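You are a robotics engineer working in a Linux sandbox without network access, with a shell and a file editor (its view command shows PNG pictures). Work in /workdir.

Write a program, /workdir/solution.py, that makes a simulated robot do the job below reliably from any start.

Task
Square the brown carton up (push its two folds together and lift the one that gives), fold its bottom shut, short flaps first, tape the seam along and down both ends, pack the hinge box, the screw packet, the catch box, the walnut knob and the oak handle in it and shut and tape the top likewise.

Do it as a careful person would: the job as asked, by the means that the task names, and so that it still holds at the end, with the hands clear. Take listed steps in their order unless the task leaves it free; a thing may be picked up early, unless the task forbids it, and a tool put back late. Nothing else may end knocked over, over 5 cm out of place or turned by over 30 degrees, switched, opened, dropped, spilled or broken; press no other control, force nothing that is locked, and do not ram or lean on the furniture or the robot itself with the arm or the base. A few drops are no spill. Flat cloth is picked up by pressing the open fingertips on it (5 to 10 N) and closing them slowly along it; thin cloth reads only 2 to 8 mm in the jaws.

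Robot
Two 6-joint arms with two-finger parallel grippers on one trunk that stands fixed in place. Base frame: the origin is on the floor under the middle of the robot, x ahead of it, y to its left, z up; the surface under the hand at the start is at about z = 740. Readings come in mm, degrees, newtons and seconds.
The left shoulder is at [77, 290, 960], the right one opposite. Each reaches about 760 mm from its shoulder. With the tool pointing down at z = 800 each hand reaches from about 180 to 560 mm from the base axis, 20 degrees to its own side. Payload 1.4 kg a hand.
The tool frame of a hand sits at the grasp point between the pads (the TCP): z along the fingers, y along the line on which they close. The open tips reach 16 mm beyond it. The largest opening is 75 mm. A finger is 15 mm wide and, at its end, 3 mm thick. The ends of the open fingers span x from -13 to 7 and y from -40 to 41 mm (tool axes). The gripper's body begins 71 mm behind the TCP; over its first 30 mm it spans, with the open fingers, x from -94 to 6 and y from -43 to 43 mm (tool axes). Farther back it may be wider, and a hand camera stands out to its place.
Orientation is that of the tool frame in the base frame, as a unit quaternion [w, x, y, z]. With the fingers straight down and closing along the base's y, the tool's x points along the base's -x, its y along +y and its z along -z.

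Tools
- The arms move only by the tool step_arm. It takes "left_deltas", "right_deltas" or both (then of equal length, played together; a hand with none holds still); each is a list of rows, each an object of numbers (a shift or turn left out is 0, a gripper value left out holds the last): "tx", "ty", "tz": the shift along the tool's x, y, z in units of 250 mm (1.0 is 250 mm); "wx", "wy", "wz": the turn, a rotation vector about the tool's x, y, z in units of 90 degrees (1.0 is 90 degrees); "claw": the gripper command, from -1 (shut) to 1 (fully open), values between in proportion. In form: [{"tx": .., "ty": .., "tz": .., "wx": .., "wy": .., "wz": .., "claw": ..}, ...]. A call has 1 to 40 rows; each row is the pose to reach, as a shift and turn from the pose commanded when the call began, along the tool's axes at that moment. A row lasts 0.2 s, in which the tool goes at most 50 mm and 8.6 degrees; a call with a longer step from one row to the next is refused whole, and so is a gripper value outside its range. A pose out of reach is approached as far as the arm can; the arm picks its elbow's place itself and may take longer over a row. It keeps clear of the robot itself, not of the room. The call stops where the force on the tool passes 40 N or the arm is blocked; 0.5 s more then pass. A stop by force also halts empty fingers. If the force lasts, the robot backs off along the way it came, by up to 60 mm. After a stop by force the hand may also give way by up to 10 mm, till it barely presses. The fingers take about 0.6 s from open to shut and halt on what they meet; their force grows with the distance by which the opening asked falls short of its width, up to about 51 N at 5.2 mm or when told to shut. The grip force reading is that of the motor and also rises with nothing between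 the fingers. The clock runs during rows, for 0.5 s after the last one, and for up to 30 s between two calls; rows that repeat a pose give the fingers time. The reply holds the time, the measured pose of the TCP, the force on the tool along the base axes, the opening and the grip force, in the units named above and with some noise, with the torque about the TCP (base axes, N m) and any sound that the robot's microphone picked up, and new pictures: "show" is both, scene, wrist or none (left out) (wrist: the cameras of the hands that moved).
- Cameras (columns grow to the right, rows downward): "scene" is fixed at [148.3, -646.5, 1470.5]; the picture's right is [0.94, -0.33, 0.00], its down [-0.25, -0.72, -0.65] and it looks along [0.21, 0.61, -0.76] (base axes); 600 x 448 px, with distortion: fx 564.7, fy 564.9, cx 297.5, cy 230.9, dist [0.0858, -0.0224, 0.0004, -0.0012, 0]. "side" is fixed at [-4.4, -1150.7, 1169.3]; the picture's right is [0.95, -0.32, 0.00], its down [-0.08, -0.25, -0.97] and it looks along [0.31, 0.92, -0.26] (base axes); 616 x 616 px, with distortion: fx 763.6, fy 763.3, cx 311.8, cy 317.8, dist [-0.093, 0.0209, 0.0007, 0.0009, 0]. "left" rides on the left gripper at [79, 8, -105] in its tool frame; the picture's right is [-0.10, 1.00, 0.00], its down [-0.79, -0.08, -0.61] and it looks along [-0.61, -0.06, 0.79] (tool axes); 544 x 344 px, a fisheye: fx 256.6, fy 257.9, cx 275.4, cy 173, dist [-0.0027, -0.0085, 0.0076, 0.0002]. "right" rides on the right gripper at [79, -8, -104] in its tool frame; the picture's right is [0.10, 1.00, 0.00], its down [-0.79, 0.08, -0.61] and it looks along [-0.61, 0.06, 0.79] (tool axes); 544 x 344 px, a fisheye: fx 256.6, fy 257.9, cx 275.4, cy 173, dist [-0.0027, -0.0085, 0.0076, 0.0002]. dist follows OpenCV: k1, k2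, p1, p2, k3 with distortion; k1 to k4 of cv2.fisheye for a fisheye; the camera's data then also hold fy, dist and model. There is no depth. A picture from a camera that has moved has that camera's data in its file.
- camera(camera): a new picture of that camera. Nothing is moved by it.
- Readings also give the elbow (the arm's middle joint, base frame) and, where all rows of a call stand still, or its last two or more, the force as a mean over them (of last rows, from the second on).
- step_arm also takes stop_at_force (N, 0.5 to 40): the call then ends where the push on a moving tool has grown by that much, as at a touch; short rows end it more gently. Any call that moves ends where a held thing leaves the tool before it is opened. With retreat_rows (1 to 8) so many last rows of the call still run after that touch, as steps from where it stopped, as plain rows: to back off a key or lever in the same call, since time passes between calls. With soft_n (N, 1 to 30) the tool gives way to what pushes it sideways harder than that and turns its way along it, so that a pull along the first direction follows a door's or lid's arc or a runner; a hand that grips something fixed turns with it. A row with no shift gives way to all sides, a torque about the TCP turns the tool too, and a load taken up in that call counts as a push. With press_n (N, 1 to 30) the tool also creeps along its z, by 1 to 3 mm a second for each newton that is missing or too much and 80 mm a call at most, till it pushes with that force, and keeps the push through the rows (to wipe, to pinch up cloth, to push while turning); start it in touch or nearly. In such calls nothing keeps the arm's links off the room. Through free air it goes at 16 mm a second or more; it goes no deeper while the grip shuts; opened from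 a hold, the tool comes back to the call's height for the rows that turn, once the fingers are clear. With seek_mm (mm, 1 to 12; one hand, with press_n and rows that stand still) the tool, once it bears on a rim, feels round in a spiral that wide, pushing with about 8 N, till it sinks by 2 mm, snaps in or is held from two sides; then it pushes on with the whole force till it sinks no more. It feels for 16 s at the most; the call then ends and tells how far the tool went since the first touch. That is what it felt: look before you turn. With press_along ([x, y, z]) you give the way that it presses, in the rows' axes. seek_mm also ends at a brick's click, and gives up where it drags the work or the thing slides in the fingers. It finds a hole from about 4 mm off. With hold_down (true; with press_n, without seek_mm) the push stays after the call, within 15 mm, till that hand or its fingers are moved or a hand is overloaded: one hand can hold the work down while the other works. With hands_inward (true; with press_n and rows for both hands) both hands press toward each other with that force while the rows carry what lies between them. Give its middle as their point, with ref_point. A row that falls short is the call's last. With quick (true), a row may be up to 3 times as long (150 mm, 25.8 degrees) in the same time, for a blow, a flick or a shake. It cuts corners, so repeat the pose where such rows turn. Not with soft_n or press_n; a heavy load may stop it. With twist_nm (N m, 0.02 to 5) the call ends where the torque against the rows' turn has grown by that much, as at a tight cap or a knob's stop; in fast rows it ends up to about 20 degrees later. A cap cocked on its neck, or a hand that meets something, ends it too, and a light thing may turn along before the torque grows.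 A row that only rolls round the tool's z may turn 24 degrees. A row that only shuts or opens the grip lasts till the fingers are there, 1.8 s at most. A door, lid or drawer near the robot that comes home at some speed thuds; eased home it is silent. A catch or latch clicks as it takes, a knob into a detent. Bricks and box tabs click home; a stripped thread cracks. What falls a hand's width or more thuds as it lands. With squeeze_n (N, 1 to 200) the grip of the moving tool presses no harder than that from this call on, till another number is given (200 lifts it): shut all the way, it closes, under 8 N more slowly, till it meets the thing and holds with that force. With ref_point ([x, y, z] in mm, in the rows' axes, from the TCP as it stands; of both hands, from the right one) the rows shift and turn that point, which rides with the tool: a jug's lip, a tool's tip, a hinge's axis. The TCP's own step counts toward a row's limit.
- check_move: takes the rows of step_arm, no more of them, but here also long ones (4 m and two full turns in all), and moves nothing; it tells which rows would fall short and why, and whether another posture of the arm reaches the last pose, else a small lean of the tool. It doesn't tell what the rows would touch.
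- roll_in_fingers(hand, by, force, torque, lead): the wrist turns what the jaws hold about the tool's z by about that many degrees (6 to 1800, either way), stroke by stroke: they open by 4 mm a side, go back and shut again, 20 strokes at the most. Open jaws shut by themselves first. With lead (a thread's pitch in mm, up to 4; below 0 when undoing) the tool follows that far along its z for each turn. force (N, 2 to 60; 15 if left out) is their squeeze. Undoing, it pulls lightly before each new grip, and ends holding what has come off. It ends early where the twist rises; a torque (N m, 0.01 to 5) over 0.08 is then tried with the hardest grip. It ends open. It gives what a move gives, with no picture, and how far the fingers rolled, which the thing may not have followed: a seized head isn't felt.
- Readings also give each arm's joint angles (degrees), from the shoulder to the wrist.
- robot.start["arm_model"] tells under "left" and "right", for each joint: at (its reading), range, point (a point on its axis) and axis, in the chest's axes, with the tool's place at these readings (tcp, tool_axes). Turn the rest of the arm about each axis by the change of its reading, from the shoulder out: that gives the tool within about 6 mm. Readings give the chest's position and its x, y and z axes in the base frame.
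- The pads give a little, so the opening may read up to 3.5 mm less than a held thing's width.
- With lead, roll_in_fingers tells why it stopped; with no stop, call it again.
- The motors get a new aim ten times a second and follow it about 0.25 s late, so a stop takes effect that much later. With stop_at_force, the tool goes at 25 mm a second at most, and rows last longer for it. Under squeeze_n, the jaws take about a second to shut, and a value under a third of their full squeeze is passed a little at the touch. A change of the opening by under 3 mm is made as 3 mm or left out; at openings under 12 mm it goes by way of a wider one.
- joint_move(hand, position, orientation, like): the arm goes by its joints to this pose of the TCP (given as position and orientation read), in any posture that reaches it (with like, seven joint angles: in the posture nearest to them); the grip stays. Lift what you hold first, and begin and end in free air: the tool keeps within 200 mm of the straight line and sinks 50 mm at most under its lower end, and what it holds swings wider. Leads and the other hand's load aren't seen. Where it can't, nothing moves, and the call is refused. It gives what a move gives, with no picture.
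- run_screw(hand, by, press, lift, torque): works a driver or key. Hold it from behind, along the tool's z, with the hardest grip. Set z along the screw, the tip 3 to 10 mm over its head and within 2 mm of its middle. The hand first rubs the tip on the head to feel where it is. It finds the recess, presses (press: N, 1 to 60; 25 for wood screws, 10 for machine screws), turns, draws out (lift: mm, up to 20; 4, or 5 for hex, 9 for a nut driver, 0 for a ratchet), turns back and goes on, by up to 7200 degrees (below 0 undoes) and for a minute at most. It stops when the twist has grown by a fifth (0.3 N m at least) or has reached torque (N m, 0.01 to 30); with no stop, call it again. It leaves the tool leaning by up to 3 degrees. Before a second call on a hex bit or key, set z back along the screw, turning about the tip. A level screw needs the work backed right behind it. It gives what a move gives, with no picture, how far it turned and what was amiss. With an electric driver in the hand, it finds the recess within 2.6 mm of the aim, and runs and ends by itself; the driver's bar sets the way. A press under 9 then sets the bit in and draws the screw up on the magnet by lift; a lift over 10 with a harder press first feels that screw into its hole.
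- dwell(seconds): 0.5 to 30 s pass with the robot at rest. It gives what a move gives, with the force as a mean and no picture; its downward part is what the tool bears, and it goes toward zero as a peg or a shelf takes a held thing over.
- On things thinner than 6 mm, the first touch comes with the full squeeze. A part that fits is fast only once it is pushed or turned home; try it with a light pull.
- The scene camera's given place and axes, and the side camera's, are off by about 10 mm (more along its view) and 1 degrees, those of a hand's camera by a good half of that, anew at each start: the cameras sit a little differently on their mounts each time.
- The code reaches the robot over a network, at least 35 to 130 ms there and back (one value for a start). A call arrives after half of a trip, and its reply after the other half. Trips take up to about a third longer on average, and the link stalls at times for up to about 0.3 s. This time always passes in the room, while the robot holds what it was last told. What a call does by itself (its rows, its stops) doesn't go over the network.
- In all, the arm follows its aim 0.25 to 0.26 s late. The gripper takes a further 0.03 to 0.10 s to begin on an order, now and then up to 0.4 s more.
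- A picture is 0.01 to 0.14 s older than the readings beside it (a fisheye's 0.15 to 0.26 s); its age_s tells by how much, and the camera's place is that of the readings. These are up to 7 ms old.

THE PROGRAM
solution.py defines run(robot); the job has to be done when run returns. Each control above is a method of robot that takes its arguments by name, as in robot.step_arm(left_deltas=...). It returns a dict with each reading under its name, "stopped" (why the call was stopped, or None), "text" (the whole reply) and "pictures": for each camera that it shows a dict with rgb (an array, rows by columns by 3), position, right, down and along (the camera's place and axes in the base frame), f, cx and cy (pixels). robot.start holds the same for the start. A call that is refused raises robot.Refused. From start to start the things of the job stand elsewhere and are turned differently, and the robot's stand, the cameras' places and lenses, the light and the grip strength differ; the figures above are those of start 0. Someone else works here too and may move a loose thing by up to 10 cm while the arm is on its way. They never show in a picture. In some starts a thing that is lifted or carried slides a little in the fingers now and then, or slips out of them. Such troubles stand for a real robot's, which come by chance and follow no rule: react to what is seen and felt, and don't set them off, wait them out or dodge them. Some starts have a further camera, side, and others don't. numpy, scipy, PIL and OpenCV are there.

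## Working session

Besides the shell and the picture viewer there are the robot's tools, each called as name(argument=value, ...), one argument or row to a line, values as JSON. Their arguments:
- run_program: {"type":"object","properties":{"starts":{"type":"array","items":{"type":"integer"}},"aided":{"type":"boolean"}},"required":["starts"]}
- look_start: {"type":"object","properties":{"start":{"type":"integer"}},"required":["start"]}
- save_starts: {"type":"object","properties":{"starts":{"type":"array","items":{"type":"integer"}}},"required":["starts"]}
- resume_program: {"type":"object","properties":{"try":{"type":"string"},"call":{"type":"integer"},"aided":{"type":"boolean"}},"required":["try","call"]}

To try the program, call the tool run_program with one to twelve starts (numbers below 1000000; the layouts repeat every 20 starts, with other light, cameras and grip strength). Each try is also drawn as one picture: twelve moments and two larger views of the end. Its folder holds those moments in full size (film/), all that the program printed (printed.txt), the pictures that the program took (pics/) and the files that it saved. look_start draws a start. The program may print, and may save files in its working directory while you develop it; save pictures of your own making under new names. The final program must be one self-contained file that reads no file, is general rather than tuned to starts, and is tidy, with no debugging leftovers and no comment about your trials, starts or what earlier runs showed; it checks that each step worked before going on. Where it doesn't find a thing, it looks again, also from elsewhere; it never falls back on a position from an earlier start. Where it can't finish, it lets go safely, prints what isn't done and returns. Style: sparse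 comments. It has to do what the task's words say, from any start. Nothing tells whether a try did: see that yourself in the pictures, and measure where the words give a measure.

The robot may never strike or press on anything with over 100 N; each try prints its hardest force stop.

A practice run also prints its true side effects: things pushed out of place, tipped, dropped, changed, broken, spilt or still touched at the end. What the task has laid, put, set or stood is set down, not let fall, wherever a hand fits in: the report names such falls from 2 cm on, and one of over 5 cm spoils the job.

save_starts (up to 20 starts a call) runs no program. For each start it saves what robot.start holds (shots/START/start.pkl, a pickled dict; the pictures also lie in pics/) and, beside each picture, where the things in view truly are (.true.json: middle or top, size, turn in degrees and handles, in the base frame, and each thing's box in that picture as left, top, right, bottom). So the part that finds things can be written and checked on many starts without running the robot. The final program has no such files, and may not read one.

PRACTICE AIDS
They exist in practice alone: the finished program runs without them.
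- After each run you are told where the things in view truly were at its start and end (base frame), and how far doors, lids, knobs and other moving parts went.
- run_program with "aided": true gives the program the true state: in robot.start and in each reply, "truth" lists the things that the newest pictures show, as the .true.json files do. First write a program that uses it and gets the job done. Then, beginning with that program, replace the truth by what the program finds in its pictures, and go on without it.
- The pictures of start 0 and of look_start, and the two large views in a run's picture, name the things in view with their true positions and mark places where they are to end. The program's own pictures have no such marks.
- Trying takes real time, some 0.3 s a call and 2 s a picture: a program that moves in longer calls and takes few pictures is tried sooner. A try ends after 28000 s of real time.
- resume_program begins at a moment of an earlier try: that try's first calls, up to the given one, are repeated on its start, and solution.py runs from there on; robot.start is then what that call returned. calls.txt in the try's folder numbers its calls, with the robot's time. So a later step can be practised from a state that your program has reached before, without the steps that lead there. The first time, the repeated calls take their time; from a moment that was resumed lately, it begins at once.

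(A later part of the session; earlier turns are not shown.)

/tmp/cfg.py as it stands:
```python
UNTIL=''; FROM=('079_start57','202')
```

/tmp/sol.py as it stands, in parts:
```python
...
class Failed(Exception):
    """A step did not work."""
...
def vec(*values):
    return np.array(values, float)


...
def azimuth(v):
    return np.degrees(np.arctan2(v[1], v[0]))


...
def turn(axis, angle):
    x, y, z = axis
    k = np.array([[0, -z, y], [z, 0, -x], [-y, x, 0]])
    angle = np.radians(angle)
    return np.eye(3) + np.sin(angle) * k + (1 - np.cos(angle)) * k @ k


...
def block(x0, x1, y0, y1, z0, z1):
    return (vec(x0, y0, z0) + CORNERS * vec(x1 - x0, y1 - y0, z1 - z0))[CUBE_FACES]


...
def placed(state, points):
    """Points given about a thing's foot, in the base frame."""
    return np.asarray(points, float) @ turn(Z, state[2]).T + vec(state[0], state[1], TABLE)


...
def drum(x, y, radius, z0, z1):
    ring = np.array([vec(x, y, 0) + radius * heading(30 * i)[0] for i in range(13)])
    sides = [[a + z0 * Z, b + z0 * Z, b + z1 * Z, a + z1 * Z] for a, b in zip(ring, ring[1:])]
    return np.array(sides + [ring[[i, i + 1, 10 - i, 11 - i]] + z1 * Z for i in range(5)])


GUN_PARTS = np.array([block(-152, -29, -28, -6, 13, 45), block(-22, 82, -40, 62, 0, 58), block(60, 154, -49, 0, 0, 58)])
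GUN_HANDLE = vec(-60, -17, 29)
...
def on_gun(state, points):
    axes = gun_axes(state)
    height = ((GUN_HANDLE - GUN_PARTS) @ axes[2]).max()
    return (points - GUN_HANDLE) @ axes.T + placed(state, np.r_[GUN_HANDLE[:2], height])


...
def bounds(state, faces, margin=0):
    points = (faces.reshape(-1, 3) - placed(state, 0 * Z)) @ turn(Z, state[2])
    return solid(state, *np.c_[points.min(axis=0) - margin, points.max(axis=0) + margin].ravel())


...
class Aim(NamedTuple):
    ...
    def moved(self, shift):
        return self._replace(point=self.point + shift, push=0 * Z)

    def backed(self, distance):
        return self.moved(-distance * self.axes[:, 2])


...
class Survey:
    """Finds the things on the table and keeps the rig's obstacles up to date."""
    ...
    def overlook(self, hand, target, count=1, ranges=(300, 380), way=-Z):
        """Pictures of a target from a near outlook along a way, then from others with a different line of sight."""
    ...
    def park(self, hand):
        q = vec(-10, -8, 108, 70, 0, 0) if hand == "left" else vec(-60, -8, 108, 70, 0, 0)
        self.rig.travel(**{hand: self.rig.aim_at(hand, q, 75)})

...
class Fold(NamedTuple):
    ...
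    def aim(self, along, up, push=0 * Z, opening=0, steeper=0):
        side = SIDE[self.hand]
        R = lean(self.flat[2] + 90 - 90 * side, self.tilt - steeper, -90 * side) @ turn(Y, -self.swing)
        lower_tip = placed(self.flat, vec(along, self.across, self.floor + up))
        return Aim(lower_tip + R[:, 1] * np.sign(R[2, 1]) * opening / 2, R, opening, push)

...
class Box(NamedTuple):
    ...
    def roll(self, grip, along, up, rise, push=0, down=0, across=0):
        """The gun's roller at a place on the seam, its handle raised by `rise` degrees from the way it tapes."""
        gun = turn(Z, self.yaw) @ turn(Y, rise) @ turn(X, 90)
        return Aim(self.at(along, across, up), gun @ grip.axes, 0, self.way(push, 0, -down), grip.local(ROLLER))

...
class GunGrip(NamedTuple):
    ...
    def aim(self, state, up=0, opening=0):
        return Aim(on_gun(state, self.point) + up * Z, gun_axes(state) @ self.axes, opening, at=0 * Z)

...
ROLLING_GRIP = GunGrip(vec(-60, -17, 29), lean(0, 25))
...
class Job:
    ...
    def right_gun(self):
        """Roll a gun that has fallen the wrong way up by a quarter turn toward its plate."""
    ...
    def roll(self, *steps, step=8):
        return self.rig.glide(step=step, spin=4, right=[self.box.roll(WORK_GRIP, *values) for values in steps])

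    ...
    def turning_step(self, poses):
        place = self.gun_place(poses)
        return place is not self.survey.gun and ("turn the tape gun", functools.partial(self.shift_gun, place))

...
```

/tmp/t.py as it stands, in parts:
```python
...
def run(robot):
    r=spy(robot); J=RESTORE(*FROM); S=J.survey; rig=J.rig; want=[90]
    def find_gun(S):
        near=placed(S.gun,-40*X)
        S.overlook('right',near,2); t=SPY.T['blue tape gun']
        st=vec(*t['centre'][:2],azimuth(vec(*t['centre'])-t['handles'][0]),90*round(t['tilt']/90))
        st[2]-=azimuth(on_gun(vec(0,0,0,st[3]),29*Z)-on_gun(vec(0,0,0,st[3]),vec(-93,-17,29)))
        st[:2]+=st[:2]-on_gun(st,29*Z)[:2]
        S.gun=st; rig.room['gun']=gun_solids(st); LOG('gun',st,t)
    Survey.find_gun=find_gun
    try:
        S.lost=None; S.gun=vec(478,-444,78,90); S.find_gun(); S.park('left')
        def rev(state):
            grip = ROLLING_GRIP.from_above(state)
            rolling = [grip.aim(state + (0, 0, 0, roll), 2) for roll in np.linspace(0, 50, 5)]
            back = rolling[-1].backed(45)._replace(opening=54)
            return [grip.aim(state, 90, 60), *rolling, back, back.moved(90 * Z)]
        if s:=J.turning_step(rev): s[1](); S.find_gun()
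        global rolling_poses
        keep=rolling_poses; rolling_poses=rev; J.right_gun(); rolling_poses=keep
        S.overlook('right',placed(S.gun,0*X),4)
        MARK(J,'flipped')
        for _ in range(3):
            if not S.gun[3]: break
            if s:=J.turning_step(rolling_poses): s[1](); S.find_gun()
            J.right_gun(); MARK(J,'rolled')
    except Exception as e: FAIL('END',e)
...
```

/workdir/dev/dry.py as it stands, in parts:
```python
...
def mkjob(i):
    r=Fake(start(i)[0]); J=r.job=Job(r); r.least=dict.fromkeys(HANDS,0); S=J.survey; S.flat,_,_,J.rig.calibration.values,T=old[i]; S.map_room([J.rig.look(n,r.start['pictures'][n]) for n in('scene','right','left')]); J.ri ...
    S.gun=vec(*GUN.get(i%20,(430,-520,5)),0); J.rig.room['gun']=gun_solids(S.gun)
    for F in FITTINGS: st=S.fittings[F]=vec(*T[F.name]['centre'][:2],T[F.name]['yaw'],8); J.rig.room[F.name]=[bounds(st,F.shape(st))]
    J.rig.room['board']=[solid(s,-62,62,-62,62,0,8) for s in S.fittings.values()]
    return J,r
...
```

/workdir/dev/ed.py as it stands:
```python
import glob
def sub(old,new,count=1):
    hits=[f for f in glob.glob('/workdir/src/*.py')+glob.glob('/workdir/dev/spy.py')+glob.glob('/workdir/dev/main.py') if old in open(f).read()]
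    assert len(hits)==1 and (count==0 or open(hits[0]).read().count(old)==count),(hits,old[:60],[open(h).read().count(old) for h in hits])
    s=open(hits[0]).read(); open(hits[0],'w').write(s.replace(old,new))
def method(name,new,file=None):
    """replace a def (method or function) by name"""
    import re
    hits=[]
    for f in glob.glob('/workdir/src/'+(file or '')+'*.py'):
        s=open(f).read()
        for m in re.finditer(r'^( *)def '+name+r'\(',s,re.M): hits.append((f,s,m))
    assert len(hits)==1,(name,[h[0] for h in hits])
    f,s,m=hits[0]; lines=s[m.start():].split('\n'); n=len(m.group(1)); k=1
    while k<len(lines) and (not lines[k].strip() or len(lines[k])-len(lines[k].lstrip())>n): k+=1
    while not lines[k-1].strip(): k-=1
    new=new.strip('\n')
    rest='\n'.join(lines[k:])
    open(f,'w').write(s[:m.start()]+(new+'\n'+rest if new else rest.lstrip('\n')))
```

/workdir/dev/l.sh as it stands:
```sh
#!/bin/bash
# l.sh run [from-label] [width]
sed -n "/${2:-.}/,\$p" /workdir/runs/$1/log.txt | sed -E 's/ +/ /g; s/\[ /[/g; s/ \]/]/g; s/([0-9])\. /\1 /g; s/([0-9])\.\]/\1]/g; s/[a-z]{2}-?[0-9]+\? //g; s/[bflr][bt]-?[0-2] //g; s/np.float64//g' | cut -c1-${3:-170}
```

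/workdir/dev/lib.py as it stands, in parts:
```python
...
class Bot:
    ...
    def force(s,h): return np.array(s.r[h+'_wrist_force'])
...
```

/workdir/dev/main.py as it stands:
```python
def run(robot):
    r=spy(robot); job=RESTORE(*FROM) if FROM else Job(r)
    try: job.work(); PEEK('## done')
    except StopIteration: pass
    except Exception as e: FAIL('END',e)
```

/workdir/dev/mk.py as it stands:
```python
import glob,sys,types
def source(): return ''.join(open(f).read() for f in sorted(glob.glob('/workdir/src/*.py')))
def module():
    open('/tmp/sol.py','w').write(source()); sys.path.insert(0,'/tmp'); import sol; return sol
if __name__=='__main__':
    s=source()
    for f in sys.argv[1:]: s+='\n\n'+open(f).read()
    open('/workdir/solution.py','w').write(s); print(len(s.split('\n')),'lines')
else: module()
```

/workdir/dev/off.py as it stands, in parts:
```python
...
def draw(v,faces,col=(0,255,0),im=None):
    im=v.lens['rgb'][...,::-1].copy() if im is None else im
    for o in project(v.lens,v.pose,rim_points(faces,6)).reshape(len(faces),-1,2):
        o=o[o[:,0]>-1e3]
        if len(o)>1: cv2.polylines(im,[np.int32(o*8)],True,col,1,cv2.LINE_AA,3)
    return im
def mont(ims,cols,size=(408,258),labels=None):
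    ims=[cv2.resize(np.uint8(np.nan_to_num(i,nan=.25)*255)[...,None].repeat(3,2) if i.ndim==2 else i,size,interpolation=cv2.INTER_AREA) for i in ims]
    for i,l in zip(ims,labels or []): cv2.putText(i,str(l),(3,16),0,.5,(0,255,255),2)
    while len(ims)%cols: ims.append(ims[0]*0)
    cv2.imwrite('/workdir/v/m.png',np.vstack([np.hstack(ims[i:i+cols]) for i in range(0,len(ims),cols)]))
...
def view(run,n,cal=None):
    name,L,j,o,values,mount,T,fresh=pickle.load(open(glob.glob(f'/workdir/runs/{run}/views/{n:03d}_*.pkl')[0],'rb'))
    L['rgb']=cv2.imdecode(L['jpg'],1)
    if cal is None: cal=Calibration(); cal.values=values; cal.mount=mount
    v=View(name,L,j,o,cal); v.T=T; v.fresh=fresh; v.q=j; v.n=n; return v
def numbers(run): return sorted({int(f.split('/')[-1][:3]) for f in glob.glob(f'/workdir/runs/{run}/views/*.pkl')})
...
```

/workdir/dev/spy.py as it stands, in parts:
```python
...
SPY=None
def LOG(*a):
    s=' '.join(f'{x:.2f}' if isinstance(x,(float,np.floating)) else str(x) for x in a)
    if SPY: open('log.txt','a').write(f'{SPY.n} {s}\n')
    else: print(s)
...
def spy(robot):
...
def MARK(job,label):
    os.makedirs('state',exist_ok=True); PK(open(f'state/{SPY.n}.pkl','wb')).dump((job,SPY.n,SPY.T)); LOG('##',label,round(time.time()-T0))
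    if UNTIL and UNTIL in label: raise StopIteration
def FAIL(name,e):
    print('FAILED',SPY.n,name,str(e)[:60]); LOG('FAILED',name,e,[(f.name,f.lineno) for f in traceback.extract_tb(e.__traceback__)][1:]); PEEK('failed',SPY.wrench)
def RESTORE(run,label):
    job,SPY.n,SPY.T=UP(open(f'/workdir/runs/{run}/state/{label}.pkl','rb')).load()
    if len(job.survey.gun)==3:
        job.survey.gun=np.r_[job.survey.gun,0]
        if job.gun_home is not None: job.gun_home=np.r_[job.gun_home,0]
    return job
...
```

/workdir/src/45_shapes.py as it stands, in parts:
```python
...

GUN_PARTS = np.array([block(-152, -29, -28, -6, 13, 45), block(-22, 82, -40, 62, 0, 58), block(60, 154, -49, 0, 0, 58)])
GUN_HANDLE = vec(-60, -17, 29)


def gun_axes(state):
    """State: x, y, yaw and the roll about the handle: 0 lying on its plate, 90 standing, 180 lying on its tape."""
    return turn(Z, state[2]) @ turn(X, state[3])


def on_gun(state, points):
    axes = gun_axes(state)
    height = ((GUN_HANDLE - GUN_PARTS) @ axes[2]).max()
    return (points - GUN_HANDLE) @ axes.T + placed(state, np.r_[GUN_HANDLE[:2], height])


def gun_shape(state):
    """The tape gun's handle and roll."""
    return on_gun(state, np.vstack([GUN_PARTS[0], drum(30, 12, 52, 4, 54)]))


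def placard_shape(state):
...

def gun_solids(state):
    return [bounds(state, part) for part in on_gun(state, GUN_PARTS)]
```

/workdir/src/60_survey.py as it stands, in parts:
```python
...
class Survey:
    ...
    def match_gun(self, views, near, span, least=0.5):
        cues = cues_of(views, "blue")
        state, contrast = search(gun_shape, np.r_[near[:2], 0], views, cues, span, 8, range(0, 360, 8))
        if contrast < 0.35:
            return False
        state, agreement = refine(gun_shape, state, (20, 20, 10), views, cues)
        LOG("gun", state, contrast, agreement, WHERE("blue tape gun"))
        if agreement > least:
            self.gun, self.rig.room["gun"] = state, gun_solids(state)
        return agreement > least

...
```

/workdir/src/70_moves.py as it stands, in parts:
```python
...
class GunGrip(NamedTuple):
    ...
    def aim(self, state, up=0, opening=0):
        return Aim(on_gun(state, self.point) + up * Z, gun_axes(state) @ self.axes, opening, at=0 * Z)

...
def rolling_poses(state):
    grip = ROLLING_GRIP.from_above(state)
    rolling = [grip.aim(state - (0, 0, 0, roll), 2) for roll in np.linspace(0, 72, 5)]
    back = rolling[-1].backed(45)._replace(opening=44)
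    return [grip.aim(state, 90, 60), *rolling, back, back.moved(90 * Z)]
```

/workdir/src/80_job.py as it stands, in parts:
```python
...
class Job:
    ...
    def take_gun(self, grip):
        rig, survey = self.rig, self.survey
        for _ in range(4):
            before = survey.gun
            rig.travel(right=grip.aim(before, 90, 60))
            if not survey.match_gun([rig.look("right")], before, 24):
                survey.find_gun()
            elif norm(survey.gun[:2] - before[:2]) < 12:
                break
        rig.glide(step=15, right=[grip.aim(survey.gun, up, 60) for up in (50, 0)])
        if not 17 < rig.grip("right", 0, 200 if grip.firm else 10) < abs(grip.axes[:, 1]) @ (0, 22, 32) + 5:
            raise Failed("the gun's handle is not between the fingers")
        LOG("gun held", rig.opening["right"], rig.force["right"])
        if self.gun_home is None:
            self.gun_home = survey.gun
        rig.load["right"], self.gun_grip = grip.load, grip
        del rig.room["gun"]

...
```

resume_program(
  try="079_start57",
  call=202,
  aided=true,
)

```text
start 57: the program ran to its end; ended at 490 s after 28 calls; force stops 0; side effects: fit gun is still touched; picture: runs/080_start57/film.png
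truly, at the start (base frame, mm): brown carton middle [422.0, -147.0, 742.0], turned -100.0 degrees; hinge box middle [694.0, 85.0, 761.0], turned -89.0 degrees; brown carton inside top [380.0, -140.0, 808.0], turned -100.0 degrees; screw packet middle [601.0, 69.0, 763.0], turned -78.0 degrees; catch box middle [591.0, 172.0, 759.0], turned -85.0 degrees; walnut knob middle [683.0, 195.0, 765.0], turned -173.0 degrees; oak handle middle [625.0, 274.0, 760.0], turned -167.0 degrees; brown carton left bottom flap middle [350.0, -104.0, 748.0], turned to 0.0 degrees (shut 90.0, open 0.0); brown carton front bottom flap middle [341.0, -133.0, 742.0], turned to 0.0 degrees (shut 90.0, open 0.0); brown carton left wall middle [427.0, -118.0, 748.0], turned to 2.0 degrees (shut 90.0, open 0.0); brown carton back bottom flap middle [319.0, -261.0, 750.0], turned to 0.0 degrees (shut 90.0, open 0.0); brown carton back wall middle [399.0, -275.0, 750.0], turned to 178.0 degrees (shut 90.0, open 0.0); brown carton right bottom flap middle [317.0, -291.0, 744.0], turned to -0.0 degrees (shut 90.0, open 0.0); brown carton left top flap middle [503.0, -131.0, 748.0], turned to 0.0 degrees (shut 90.0, open 0.0); brown carton front top flap middle [502.0, -161.0, 742.0], turned to 0.0 degrees (shut 90.0, open 0.0); brown carton right wall middle [394.0, -305.0, 744.0], turned to 2.0 degrees (shut 90.0, open 0.0)
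truly, at the end (base frame, mm): brown carton middle [337.0, -187.0, 854.0], turned -49.0 degrees; hinge box middle [694.0, 85.0, 761.0], turned -89.0 degrees; brown carton inside top [388.0, -143.0, 896.0], turned -49.0 degrees; screw packet middle [601.0, 69.0, 763.0], turned -78.0 degrees; catch box middle [591.0, 172.0, 759.0], turned -85.0 degrees; walnut knob middle [683.0, 195.0, 765.0], turned -173.0 degrees; oak handle middle [625.0, 274.0, 760.0], turned -167.0 degrees; blue tape gun middle [478.0, -465.0, 789.0], turned 79.0 degrees; yellow duster middle [693.0, -739.0, 760.0], its own corners [[757.0, -710.0, 741.0], [781.0, -792.0, 743.0], [695.0, -696.0, 784.0], [639.0, -661.0, 741.0]], 20% lying open; brown carton right wall middle [453.0, -219.0, 854.0], turned to 87.0 degrees (shut 90.0, open 0.0); brown carton right bottom flap middle [433.0, -193.0, 892.0], turned to 101.0 degrees (shut 90.0, open 0.0); brown carton left wall middle [326.0, -72.0, 854.0], turned to 87.0 degrees (shut 90.0, open 0.0); brown carton front top flap middle [337.0, -187.0, 773.0], turned to 0.5 degrees (shut 90.0, open 0.0); brown carton left bottom flap middle [347.0, -98.0, 893.0], turned to 99.5 degrees (shut 90.0, open 0.0); carton leaflet middle [737.0, -248.0, 873.0], turned -101.0 degrees; brown carton left top flap middle [327.0, -73.0, 777.0], turned to 1.2 degrees (shut 90.0, open 0.0)
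truly, parts that move: brown carton left bottom flap turns from 90 (shut) to 0 (open) degrees: 0 at the start, 0 to 165.5 on the way, 99.5 at the end; brown carton front bottom flap turns from 90 (shut) to 0 (open) degrees: 0 at the start, -1.5 to 90.7 on the way, 53.2 at the end; brown carton left wall turns from 90 (shut) to 0 (open) degrees: 2 at the start, 2 to 135 on the way, 87 at the end; brown carton back bottom flap turns from 90 (shut) to 0 (open) degrees: 0 at the start, -21.2 to 90.7 on the way, 53.3 at the end; brown carton back wall turns from 90 (shut) to 0 (open) degrees: 178 at the start, 45 to 178 on the way, 93 at the end; brown carton right bottom flap turns from 90 (shut) to 0 (open) degrees: -0 at the start, -0 to 168.2 on the way, 101 at the end; brown carton left top flap turns from 90 (shut) to 0 (open) degrees: 0 at the start, 0 to 2.4 on the way, 1.2 at the end; brown carton front top flap turns from 90 (shut) to 0 (open) degrees: 0 at the start, -0.3 to 0.7 on the way, 0.5 at the end
FAILED 229 END the gun's handle is not between the fingers
```

```bash
cd /workdir && dev/l.sh 080_start57 . 250; ls runs/080_start57/film; tail -5 runs/080_start57/calls.txt
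```

```text
206 gun [461.4 -440.4 77.6 90] {'name': 'blue tape gun', 'centre': [478.0, -444.0, 789.0], 'size': [307.0, 125.0, 58.0], 'yaw': 78.0, 'tilt': 90, 'foot_top_z': [676.0, 903.0], 'handles': [[458.0, -535.0, 772.0]]}
207 shift [461.4 -465.4 -12.4 90] 23.00 [0.3 -0.9 0.2] False
211 gun held 38.80 [0.7 -0.3 0.6]
214 gun laid [-1 2.9 -0.3]
220 gun [462.3 -461.9 79.5 90] {'name': 'blue tape gun', 'centre': [479.0, -465.0, 789.0], 'size': [307.0, 125.0, 58.0], 'yaw': 80.0, 'tilt': 90, 'foot_top_z': [676.0, 903.0], 'handles': [[462.0, -557.0, 772.0]]}
224 gun [462.3 -461.9 79.5 90] {'name': 'blue tape gun', 'centre': [479.0, -465.0, 789.0], 'size': [307.0, 125.0, 58.0], 'yaw': 80.0, 'tilt': 90, 'foot_top_z': [676.0, 903.0], 'handles': [[462.0, -557.0, 772.0]]}
229 FAILED END the gun's handle is not between the fingers [('right_gun', 1745), ('take_gun', 1684)]
230 failed [[1.1, -0.4, 0.4], [0.02, -0.01, -0.01], [2.5, -1.9, 1.3], [0.04, -0.14, -0.05]] | C[337, -187, 854] y-49 t90 lb100 rb101 lw87 rw87 
00_0s.png
01_29s.png
02_64s.png
03_87s.png
04_114s.png
05_148s.png
06_183s.png
07_238s.png
08_307s.png
09_363s.png
10_436s.png
11_490s.png
226 485.0 s step_arm
227 485.1 s camera
228 487.5 s step_arm
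229 489.5 s step_arm
230 489.6 s camera
```

View /workdir/runs/080_start57/film.png

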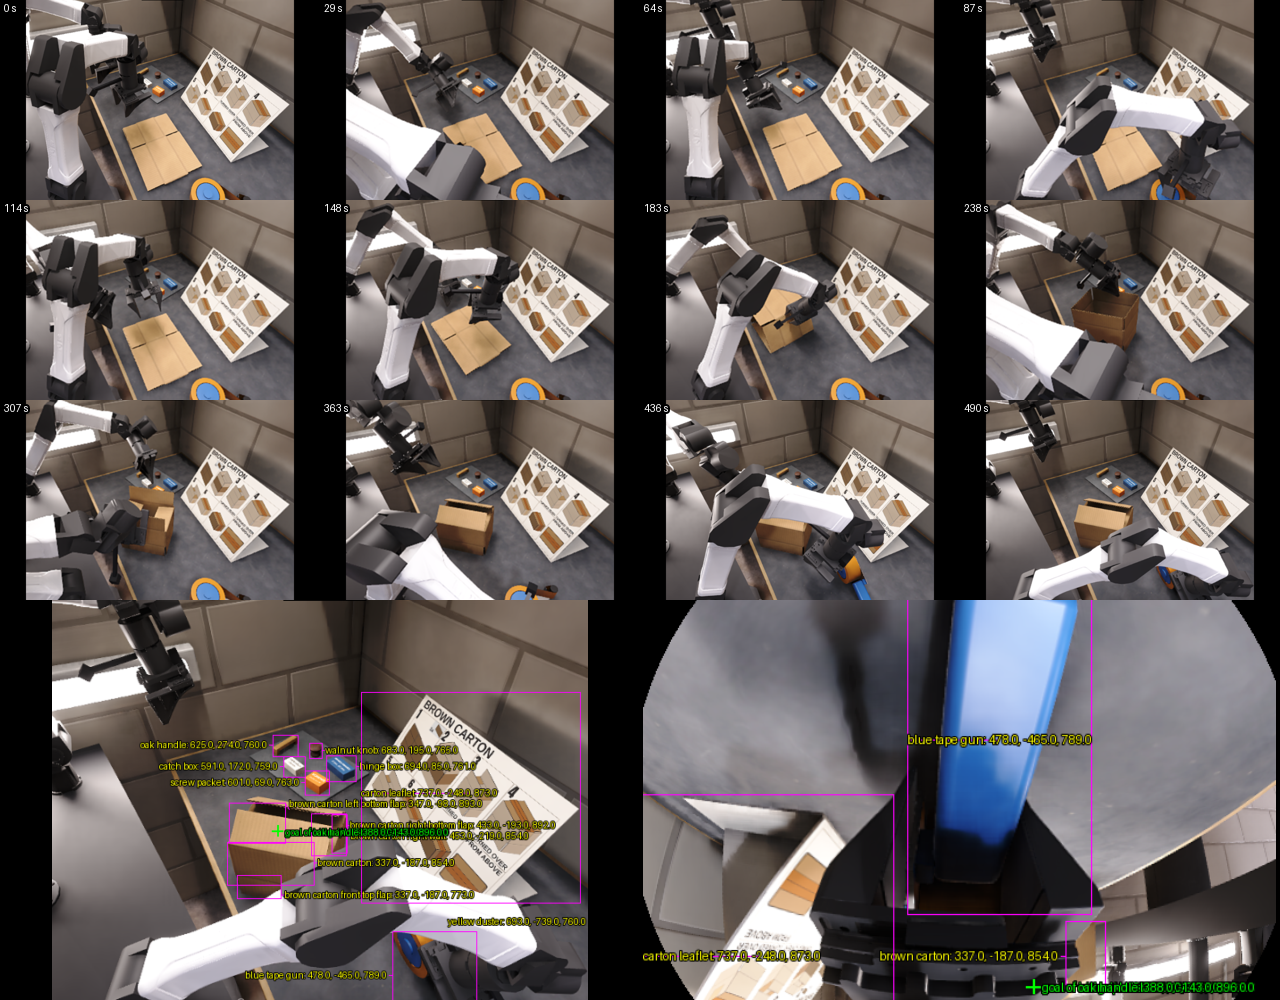

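```bash
cd /workdir && cat > /tmp/e.py <<'E'
from ed import *
method('from_above','''
    def from_above(self, state):
        """The like grip on a rolled gun. A standing one is taken farther back, clear of its plate."""
        back = turn(X, -state[3])
        point = GUN_HANDLE + back @ (self.point - GUN_HANDLE) - 21 * back[1, 2] * X
        return self._replace(point=point, axes=back @ self.axes)
''')
E
dev/py /tmp/e.py; sed -i 's/        if s:=J.turning_step(rev): s\[1\](); S.find_gun()/        for _ in range(3):\n          if s:=J.turning_step(rev): s[1](); S.find_gun()/' /tmp/t.py;  python3 dev/mk.py dev/spy.py /tmp/cfg.py /tmp/t.py
```

```text
2153 lines
```

resume_program(
  try="079_start57",
  call=202,
  aided=true,
)

```text
start 57: the program ran to its end; ended at 516 s after 44 calls; force stops 0; side effects: fit gun is still touched; picture: runs/081_start57/film.png
truly, at the start (base frame, mm): brown carton middle [422.0, -147.0, 742.0], turned -100.0 degrees; hinge box middle [694.0, 85.0, 761.0], turned -89.0 degrees; brown carton inside top [380.0, -140.0, 808.0], turned -100.0 degrees; screw packet middle [601.0, 69.0, 763.0], turned -78.0 degrees; catch box middle [591.0, 172.0, 759.0], turned -85.0 degrees; walnut knob middle [683.0, 195.0, 765.0], turned -173.0 degrees; oak handle middle [625.0, 274.0, 760.0], turned -167.0 degrees; brown carton left bottom flap middle [350.0, -104.0, 748.0], turned to 0.0 degrees (shut 90.0, open 0.0); brown carton front bottom flap middle [341.0, -133.0, 742.0], turned to 0.0 degrees (shut 90.0, open 0.0); brown carton left wall middle [427.0, -118.0, 748.0], turned to 2.0 degrees (shut 90.0, open 0.0); brown carton back bottom flap middle [319.0, -261.0, 750.0], turned to 0.0 degrees (shut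 90.0, open 0.0); brown carton back wall middle [399.0, -275.0, 750.0], turned to 178.0 degrees (shut 90.0, open 0.0); brown carton right bottom flap middle [317.0, -291.0, 744.0], turned to -0.0 degrees (shut 90.0, open 0.0); brown carton left top flap middle [503.0, -131.0, 748.0], turned to 0.0 degrees (shut 90.0, open 0.0); brown carton front top flap middle [502.0, -161.0, 742.0], turned to 0.0 degrees (shut 90.0, open 0.0); brown carton right wall middle [394.0, -305.0, 744.0], turned to 2.0 degrees (shut 90.0, open 0.0)
truly, at the end (base frame, mm): brown carton middle [337.0, -187.0, 854.0], turned -49.0 degrees; hinge box middle [694.0, 85.0, 761.0], turned -89.0 degrees; brown carton inside top [388.0, -143.0, 896.0], turned -49.0 degrees; screw packet middle [601.0, 69.0, 763.0], turned -78.0 degrees; catch box middle [591.0, 172.0, 759.0], turned -85.0 degrees; walnut knob middle [683.0, 195.0, 765.0], turned -173.0 degrees; oak handle middle [625.0, 274.0, 760.0], turned -167.0 degrees; blue tape gun middle [480.0, -462.0, 790.0], turned 82.0 degrees; yellow duster middle [693.0, -739.0, 760.0], its own corners [[757.0, -710.0, 741.0], [781.0, -792.0, 743.0], [695.0, -696.0, 784.0], [639.0, -661.0, 741.0]], 20% lying open; brown carton right top flap middle [453.0, -218.0, 777.0], turned to 1.2 degrees (shut 90.0, open 0.0); brown carton right wall middle [453.0, -219.0, 854.0], turned to 87.0 degrees (shut 90.0, open 0.0); brown carton left wall middle [326.0, -72.0, 854.0], turned to 87.0 degrees (shut 90.0, open 0.0); brown carton right bottom flap middle [433.0, -193.0, 892.0], turned to 101.0 degrees (shut 90.0, open 0.0); brown carton front top flap middle [337.0, -187.0, 773.0], turned to 0.5 degrees (shut 90.0, open 0.0); brown carton left bottom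 flap middle [347.0, -98.0, 893.0], turned to 99.5 degrees (shut 90.0, open 0.0); carton leaflet middle [737.0, -248.0, 873.0], turned -101.0 degrees
truly, parts that move: brown carton left bottom flap turns from 90 (shut) to 0 (open) degrees: 0 at the start, 0 to 99.5 on the way, 99.5 at the end; brown carton front bottom flap turns from 90 (shut) to 0 (open) degrees: 0 at the start, 0 to 53.2 on the way, 53.2 at the end; brown carton left wall turns from 90 (shut) to 0 (open) degrees: 2 at the start, 2 to 87 on the way, 87 at the end; brown carton back bottom flap turns from 90 (shut) to 0 (open) degrees: 0 at the start, 0 to 53.3 on the way, 53.3 at the end; brown carton back wall turns from 90 (shut) to 0 (open) degrees: 178 at the start, 93 to 178 on the way, 93 at the end; brown carton right bottom flap turns from 90 (shut) to 0 (open) degrees: -0 at the start, -0 to 101 on the way, 101 at the end; brown carton left top flap turns from 90 (shut) to 0 (open) degrees: 0 at the start, 0 to 1.2 on the way, 1.2 at the end; brown carton front top flap turns from 90 (shut) to 0 (open) degrees: 0 at the start, 0 to 0.5 on the way, 0.5 at the end
FAILED 245 END the gun's handle is not between the fingers
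```

```bash
cd /workdir && dev/l.sh 081_start57 . 250 | sed "s/'name.*gun', //; s/'size.*'yaw/yaw/; s/'foot.*'hand/hand/"
```

```text
206 gun [461.4 -440.4 77.6 90] {'centre': [478.0, -444.0, 789.0], yaw': 78.0, 'tilt': 90, handles': [[458.0, -535.0, 772.0]]}
207 shift [461.4 -465.4 -12.4 90] 23.00 [0.3 -0.9 0.2] False
211 gun held 38.00 [-0.6 -0.2 0.7]
214 gun laid [-1.5 3 -0.1]
220 gun [462.3 -460.1 80.1 90] {'centre': [479.0, -463.0, 789.0], yaw': 80.0, 'tilt': 90, handles': [[463.0, -555.0, 772.0]]}
224 gun [462.3 -460.1 80.1 90] {'centre': [479.0, -463.0, 789.0], yaw': 80.0, 'tilt': 90, handles': [[463.0, -555.0, 772.0]]}
224 shift [462.3 -460.1 -14.9 90] 23.00 [0.3 -0.9 0.2] False
228 gun held 38.00 [1.6 -3.7 1.8]
231 gun laid [-1.5 2.1 -0.2]
237 gun [464.1 -460.8 82.6 90] {'centre': [481.0, -463.0, 789.0], yaw': 82.0, 'tilt': 90, handles': [[469.0, -555.0, 772.0]]}
241 gun [464.1 -460.8 82.6 90] {'centre': [481.0, -463.0, 789.0], yaw': 82.0, 'tilt': 90, handles': [[469.0, -555.0, 772.0]]}
241 shift [464.1 -485.8 -12.4 90] 2.41 [0.3 -1 -0] True
245 FAILED END the gun's handle is not between the fingers [('shift_gun', 1722), ('take_gun', 1686)]
246 failed [[0.6, -0.3, 0.0], [0.04, 0.0, -0.01], [-1.6, 0.7, -0.1], [-0.02, 0.06, -0.06]] | C[337, -187, 854] y-49 t90 lb100 rb101 lw87 rw87 
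```

```bash
cd /workdir && cat > /tmp/a.py <<'E'
from off import *
f=cv2.imread('runs/081_start57/film.png')[600:,640:]
r='081_start57'; N=numbers(r); print(N)
ims=[f]
for n in (204,206,237):
    v=view(r,n); t=v.T['blue tape gun']; st=vec(*t['centre'][:2],t['yaw'],90); st[:2]+=st[:2]-on_gun(st,vec(0,0,29))[:2]
    ims.append(draw(v,on_gun(st,np.vstack([GUN_PARTS[0],block(-50,150,-49,0,0,2)]))))
mont(ims,2,(640,400))
E
dev/py /tmp/a.py
```

```text
[204, 206, 209, 218, 220, 222, 224, 226, 235, 237, 239, 241, 243]
```

View /workdir/v/m.png

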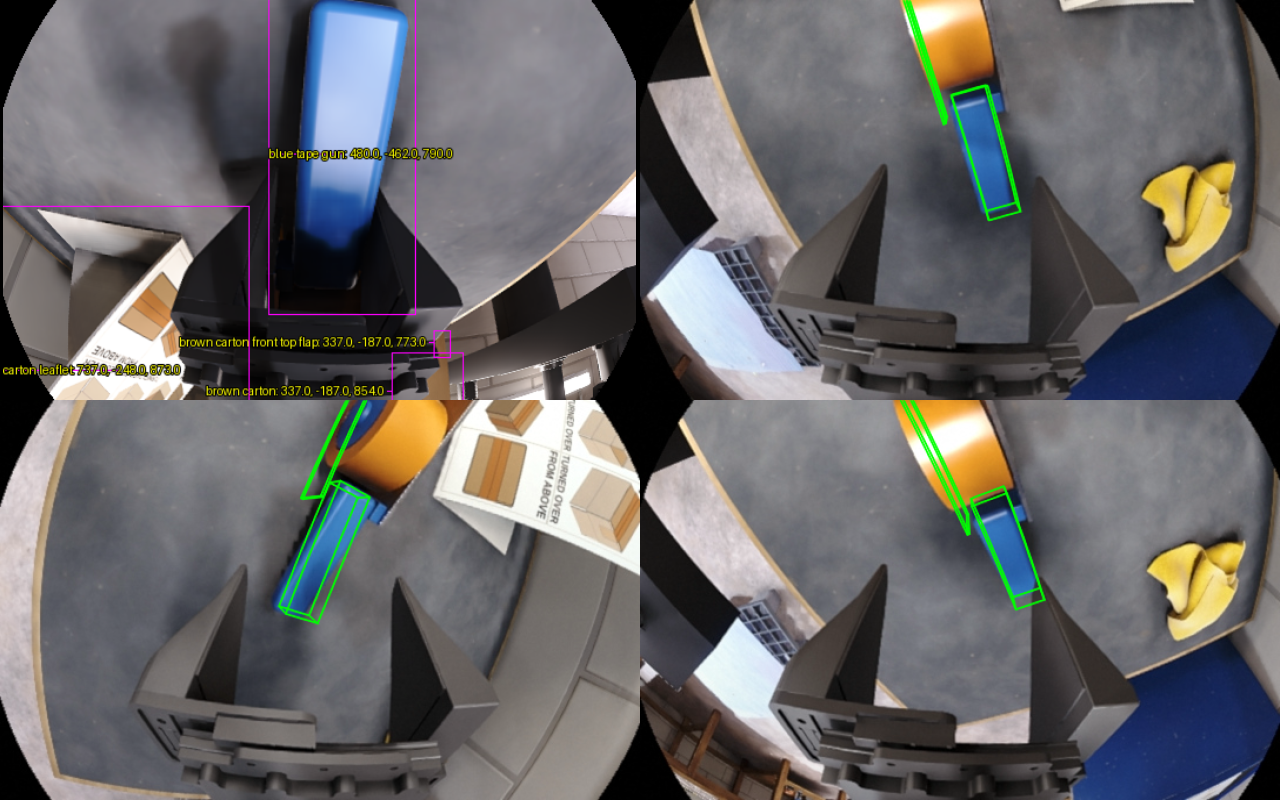

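```bash
cd /workdir && cat > /tmp/e.py <<'E'
from ed import *
sub('''GUN_PARTS = np.array([block(-152, -29, -28, -6, 13, 45), block(-22, 82, -40, 62, 0, 58), block(60, 154, -49, 0, 0, 58)])
GUN_HANDLE = vec(-60, -17, 29)''','''GUN_PARTS = GUN_HANDLE, GUN_ROLL, GUN_NOSE = (block(-152, -29, -28, -6, 13, 45), drum(30, 12, 50, 4, 56),
                                              block(110, 154, -62, 0, 0, 58))
GUN_PIVOT = vec(-60, -17, 29)
GUN_RESTS = {-90: 21, 0: 0, 90: 7, 180: 0}''')
method('gun_axes','''
def gun_axes(state):
    """State: x, y, yaw and roll. At 0 the gun lies on its plate; on its back or belly it rests with its nose raised."""
    rise = np.interp(state[3], *zip(*GUN_RESTS.items()))
    return turn(Z, state[2]) @ turn(Y, -rise) @ turn(X, state[3])
''')
method('on_gun','''
def on_gun(state, points):
    axes = gun_axes(state)
    height = ((GUN_PIVOT - np.vstack(GUN_PARTS)) @ axes[2]).max()
    return (points - GUN_PIVOT) @ axes.T + placed(state, np.r_[GUN_PIVOT[:2], height])
''')
method('gun_shape','''
def gun_shape(state):
    """The gun's blue parts: the handle and, if it faces up, the hub of the roll."""
    return on_gun(state, GUN_HANDLE if abs(state[3]) > 45 else np.vstack([GUN_HANDLE, drum(30, 12, 35, 54, 55)[12:]]))
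''')
method('gun_solids','''
def gun_solids(state):
    return [bounds(state, on_gun(state, part)) for part in (GUN_HANDLE, GUN_ROLL, np.vstack([GUN_NOSE, GUN_NOSE - 50 * X]))]
''')
method('from_above','''
    def from_above(self, state):
        """The like grip on a rolled gun. One that stands on edge is taken farther back, clear of its plate."""
        back = gun_axes(state).T @ turn(Z, state[2])
        point = GUN_PIVOT + back @ (self.point - GUN_PIVOT) - 24 * abs(back[2, 1]) * X
        return self._replace(point=point, axes=back @ self.axes)
''')
sub("np.linspace(0, 72, 5)]","np.linspace(0, 72 * np.sign(state[3]), 5)]")
E
dev/py /tmp/e.py; cat > /tmp/t.py <<'E'
T0=time.time()
def run(robot):
    r=spy(robot); J=RESTORE(*FROM); S=J.survey; rig=J.rig
    def find_gun(S):
        near=placed(S.gun,-40*X)
        S.overlook('right',near,2); t=SPY.T['blue tape gun']
        st=vec(*t['centre'][:2],azimuth(vec(*t['centre'])-t['handles'][0]),90*round(t['tilt']/90))
        if st[3]==90 and t['handles'][0][2]>768: st[3]=-90
        st[2]-=azimuth(on_gun(vec(0,0,0,st[3]),29*Z)-on_gun(vec(0,0,0,st[3]),vec(-93,-17,29)))
        st[:2]+=st[:2]-on_gun(st,29*Z)[:2]
        S.gun=st; rig.room['gun']=gun_solids(st); LOG('gun',st,on_gun(st,29*Z),t)
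    Survey.find_gun=find_gun
    try:
        S.lost=None; S.gun=vec(478,-444,78,90); S.find_gun(); S.park('left')
        def rev(state):
            grip = ROLLING_GRIP.from_above(state)
            rolling = [grip.aim(state + (0, 0, 0, roll), 2) for roll in np.linspace(0, 72, 5)]
            back = rolling[-1].backed(45)._replace(opening=44)
            return [grip.aim(state, 90, 60), *rolling, back, back.moved(90 * Z)]
        global rolling_poses
        keep=rolling_poses
        for rolling_poses in (keep,rev,rev,keep,keep):
            for _ in range(3):
                if s:=J.turning_step(rolling_poses): s[1](); S.find_gun()
            J.right_gun(); S.overlook('right',placed(S.gun,0*X),3); MARK(J,'rolled')
    except Exception as e: FAIL('END',e)
Survey.match_gun=lambda *a:True
E
python3 dev/mk.py dev/spy.py /tmp/cfg.py /tmp/t.py
```

```text
2153 lines
```

resume_program(
  try="079_start57",
  call=202,
  aided=true,
)

```text
start 57: the program ran to its end; ended at 461 s after 10 calls; force stops 0; side effects: fit gun is still touched; picture: runs/082_start57/film.png
truly, at the start (base frame, mm): brown carton middle [422.0, -147.0, 742.0], turned -100.0 degrees; hinge box middle [694.0, 85.0, 761.0], turned -89.0 degrees; brown carton inside top [380.0, -140.0, 808.0], turned -100.0 degrees; screw packet middle [601.0, 69.0, 763.0], turned -78.0 degrees; catch box middle [591.0, 172.0, 759.0], turned -85.0 degrees; walnut knob middle [683.0, 195.0, 765.0], turned -173.0 degrees; oak handle middle [625.0, 274.0, 760.0], turned -167.0 degrees; brown carton left bottom flap middle [350.0, -104.0, 748.0], turned to 0.0 degrees (shut 90.0, open 0.0); brown carton front bottom flap middle [341.0, -133.0, 742.0], turned to 0.0 degrees (shut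 90.0, open 0.0); brown carton left wall middle [427.0, -118.0, 748.0], turned to 2.0 degrees (shut 90.0, open 0.0); brown carton back bottom flap middle [319.0, -261.0, 750.0], turned to 0.0 degrees (shut 90.0, open 0.0); brown carton back wall middle [399.0, -275.0, 750.0], turned to 178.0 degrees (shut 90.0, open 0.0); brown carton right bottom flap middle [317.0, -291.0, 744.0], turned to -0.0 degrees (shut 90.0, open 0.0); brown carton left top flap middle [503.0, -131.0, 748.0], turned to 0.0 degrees (shut 90.0, open 0.0); brown carton front top flap middle [502.0, -161.0, 742.0], turned to 0.0 degrees (shut 90.0, open 0.0); brown carton right wall middle [394.0, -305.0, 744.0], turned to 2.0 degrees (shut 90.0, open 0.0)
truly, at the end (base frame, mm): brown carton middle [337.0, -187.0, 854.0], turned -49.0 degrees; hinge box middle [694.0, 85.0, 761.0], turned -89.0 degrees; brown carton inside top [388.0, -143.0, 896.0], turned -49.0 degrees; screw packet middle [601.0, 69.0, 763.0], turned -78.0 degrees; catch box middle [591.0, 172.0, 759.0], turned -85.0 degrees; walnut knob middle [683.0, 195.0, 765.0], turned -173.0 degrees; oak handle middle [625.0, 274.0, 760.0], turned -167.0 degrees; blue tape gun middle [476.0, -443.0, 790.0], turned 77.0 degrees; brown carton right top flap middle [453.0, -218.0, 777.0], turned to 1.2 degrees (shut 90.0, open 0.0); brown carton right wall middle [453.0, -219.0, 854.0], turned to 87.0 degrees (shut 90.0, open 0.0); yellow duster middle [693.0, -739.0, 760.0], its own corners [[757.0, -710.0, 741.0], [781.0, -792.0, 743.0], [695.0, -696.0, 784.0], [639.0, -661.0, 741.0]], 20% lying open; brown carton right bottom flap middle [433.0, -193.0, 892.0], turned to 101.0 degrees (shut 90.0, open 0.0); brown carton front top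 flap middle [337.0, -187.0, 773.0], turned to 0.5 degrees (shut 90.0, open 0.0); brown carton left wall middle [326.0, -72.0, 854.0], turned to 87.0 degrees (shut 90.0, open 0.0); brown carton left bottom flap middle [347.0, -98.0, 893.0], turned to 99.5 degrees (shut 90.0, open 0.0); carton leaflet middle [737.0, -248.0, 873.0], turned -101.0 degrees
truly, parts that move: brown carton left bottom flap turns from 90 (shut) to 0 (open) degrees: 0 at the start, 0 to 99.5 on the way, 99.5 at the end; brown carton front bottom flap turns from 90 (shut) to 0 (open) degrees: 0 at the start, 0 to 53.2 on the way, 53.2 at the end; brown carton left wall turns from 90 (shut) to 0 (open) degrees: 2 at the start, 2 to 87 on the way, 87 at the end; brown carton back bottom flap turns from 90 (shut) to 0 (open) degrees: 0 at the start, 0 to 53.3 on the way, 53.3 at the end; brown carton back wall turns from 90 (shut) to 0 (open) degrees: 178 at the start, 93 to 178 on the way, 93 at the end; brown carton right bottom flap turns from 90 (shut) to 0 (open) degrees: -0 at the start, -0 to 101 on the way, 101 at the end; brown carton left top flap turns from 90 (shut) to 0 (open) degrees: 0 at the start, 0 to 1.2 on the way, 1.2 at the end; brown carton front top flap turns from 90 (shut) to 0 (open) degrees: 0 at the start, 0 to 0.5 on the way, 0.5 at the end
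FAILED 211 END the gun's handle is not between the fingers
```

```bash
cd /workdir && dev/l.sh 082_start57 . 270 | sed "s/'name.*gun', //; s/'size.*'yaw/yaw/; s/'foot.*'hand/hand/" | uniq -f1
```

```text
206 gun [460.9 -442.4 77.6 -90] [478 -444 789.8] {'centre': [478.0, -444.0, 789.0], yaw': 78.0, 'tilt': 90, handles': [[458.0, -535.0, 772.0]]}
207 shift [460.9 -417.4 -32.4 -90] 15.10 [-0.1 1 -0] True
211 FAILED END the gun's handle is not between the fingers [('shift_gun', 1725), ('take_gun', 1689)]
212 failed [[0.6, -0.3, 0.2], [0.01, -0.04, 0.02], [0.9, -0.5, 2.1], [0.08, 0.12, -0.12]] | C[337, -187, 854] y-49 t90 lb100 rb101 lw87 rw87 
```

```bash
cd /workdir && cat > /tmp/e.py <<'E'
from ed import *
sub('''        if not 17 < rig.grip("right", 0, 200 if grip.firm else 10) < abs(grip.axes[:, 1]) @ (0, 22, 32) + 5:
            raise Failed("the gun's handle is not between the fingers")
        LOG("gun held", rig.opening["right"], rig.force["right"])
''','''        held = rig.grip("right", 0, 200 if grip.firm else 10)
        LOG("gun held", rig.opening["right"], rig.force["right"])
        if not 17 < held < abs(grip.axes[:, 1]) @ (0, 22, 38) + 5:
            raise Failed("the gun's handle is not between the fingers")
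''')
sub("rolling[-1].backed(45)._replace(opening=44)","rolling[-1].backed(45)._replace(opening=48)")
E
dev/py /tmp/e.py; sed -i 's/opening=44/opening=48/' /tmp/t.py; python3 dev/mk.py dev/spy.py /tmp/cfg.py /tmp/t.py
```

```text
2154 lines
```

resume_program(
  try="079_start57",
  call=202,
  aided=true,
)

```text
start 57: the program ran to its end; ended at 461 s after 10 calls; force stops 0; side effects: fit gun is still touched; picture: runs/083_start57/film.png
truly, at the start (base frame, mm): brown carton middle [422.0, -147.0, 742.0], turned -100.0 degrees; hinge box middle [694.0, 85.0, 761.0], turned -89.0 degrees; brown carton inside top [380.0, -140.0, 808.0], turned -100.0 degrees; screw packet middle [601.0, 69.0, 763.0], turned -78.0 degrees; catch box middle [591.0, 172.0, 759.0], turned -85.0 degrees; walnut knob middle [683.0, 195.0, 765.0], turned -173.0 degrees; oak handle middle [625.0, 274.0, 760.0], turned -167.0 degrees; brown carton left bottom flap middle [350.0, -104.0, 748.0], turned to 0.0 degrees (shut 90.0, open 0.0); brown carton front bottom flap middle [341.0, -133.0, 742.0], turned to 0.0 degrees (shut 90.0, open 0.0); brown carton left wall middle [427.0, -118.0, 748.0], turned to 2.0 degrees (shut 90.0, open 0.0); brown carton back bottom flap middle [319.0, -261.0, 750.0], turned to 0.0 degrees (shut 90.0, open 0.0); brown carton back wall middle [399.0, -275.0, 750.0], turned to 178.0 degrees (shut 90.0, open 0.0); brown carton right bottom flap middle [317.0, -291.0, 744.0], turned to -0.0 degrees (shut 90.0, open 0.0); brown carton left top flap middle [503.0, -131.0, 748.0], turned to 0.0 degrees (shut 90.0, open 0.0); brown carton front top flap middle [502.0, -161.0, 742.0], turned to 0.0 degrees (shut 90.0, open 0.0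); brown carton right wall middle [394.0, -305.0, 744.0], turned to 2.0 degrees (shut 90.0, open 0.0)
truly, at the end (base frame, mm): brown carton middle [337.0, -187.0, 854.0], turned -49.0 degrees; hinge box middle [694.0, 85.0, 761.0], turned -89.0 degrees; brown carton inside top [388.0, -143.0, 896.0], turned -49.0 degrees; screw packet middle [601.0, 69.0, 763.0], turned -78.0 degrees; catch box middle [591.0, 172.0, 759.0], turned -85.0 degrees; walnut knob middle [683.0, 195.0, 765.0], turned -173.0 degrees; oak handle middle [625.0, 274.0, 760.0], turned -167.0 degrees; blue tape gun middle [476.0, -443.0, 790.0], turned 77.0 degrees; brown carton right top flap middle [453.0, -218.0, 777.0], turned to 1.2 degrees (shut 90.0, open 0.0); brown carton right wall middle [453.0, -219.0, 854.0], turned to 87.0 degrees (shut 90.0, open 0.0); yellow duster middle [693.0, -739.0, 760.0], its own corners [[757.0, -710.0, 741.0], [781.0, -792.0, 743.0], [695.0, -696.0, 784.0], [639.0, -661.0, 741.0]], 20% lying open; brown carton right bottom flap middle [433.0, -193.0, 892.0], turned to 101.0 degrees (shut 90.0, open 0.0); brown carton front top flap middle [337.0, -187.0, 773.0], turned to 0.5 degrees (shut 90.0, open 0.0); brown carton left wall middle [326.0, -72.0, 854.0], turned to 87.0 degrees (shut 90.0, open 0.0); brown carton left bottom flap middle [347.0, -98.0, 893.0], turned to 99.5 degrees (shut 90.0, open 0.0); carton leaflet middle [737.0, -248.0, 873.0], turned -101.0 degrees
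truly, parts that move: brown carton left bottom flap turns from 90 (shut) to 0 (open) degrees: 0 at the start, 0 to 99.5 on the way, 99.5 at the end; brown carton front bottom flap turns from 90 (shut) to 0 (open) degrees: 0 at the start, 0 to 53.2 on the way, 53.2 at the end; brown carton left wall turns from 90 (shut) to 0 (open) degrees: 2 at the start, 2 to 87 on the way, 87 at the end; brown carton back bottom flap turns from 90 (shut) to 0 (open) degrees: 0 at the start, 0 to 53.3 on the way, 53.3 at the end; brown carton back wall turns from 90 (shut) to 0 (open) degrees: 178 at the start, 93 to 178 on the way, 93 at the end; brown carton right bottom flap turns from 90 (shut) to 0 (open) degrees: -0 at the start, -0 to 101 on the way, 101 at the end; brown carton left top flap turns from 90 (shut) to 0 (open) degrees: 0 at the start, 0 to 1.2 on the way, 1.2 at the end; brown carton front top flap turns from 90 (shut) to 0 (open) degrees: 0 at the start, 0 to 0.5 on the way, 0.5 at the end
FAILED 211 END the gun's handle is not between the fingers
```

```bash
cd /workdir && dev/l.sh 083_start57 . 270 | sed "s/'name.*gun', //; s/'size.*'yaw/yaw/; s/'foot.*'hand/hand/" | uniq -f1
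```

```text
206 gun [460.9 -442.4 77.6 -90] [478 -444 789.8] {'centre': [478.0, -444.0, 789.0], yaw': 78.0, 'tilt': 90, handles': [[458.0, -535.0, 772.0]]}
207 shift [460.9 -417.4 -32.4 -90] 15.10 [-0.1 1 -0] True
211 gun held 44.50 [-0.3 0.7 2.5]
211 FAILED END the gun's handle is not between the fingers [('shift_gun', 1726), ('take_gun', 1691)]
212 failed [[-0.1, -1.2, 0.6], [0.02, -0.03, 0.0], [-0.3, 0.7, 2.5], [0.02, 0.12, -0.13]] | C[337, -187, 854] y-49 t90 lb100 rb101 lw87 rw87 
```

```bash
cd /workdir && cat > /tmp/a.py <<'E'
from off import *
f=cv2.imread('runs/083_start57/film.png')[600:,640:]
ims=[np.uint8(255*(f/255)**0.5)]
for r,n in (('083_start57',209),('079_start57',219),('081_start57',206)):
    v=view(r,n); st=vec(460.9,-442.4,77.6,-90)
    ims.append(draw(v,on_gun(st,np.vstack([GUN_HANDLE,block(-50,150,-49,0,0,2)]))))
mont(ims,2,(640,400))
E
dev/py /tmp/a.py
```

```text
(no output)
```

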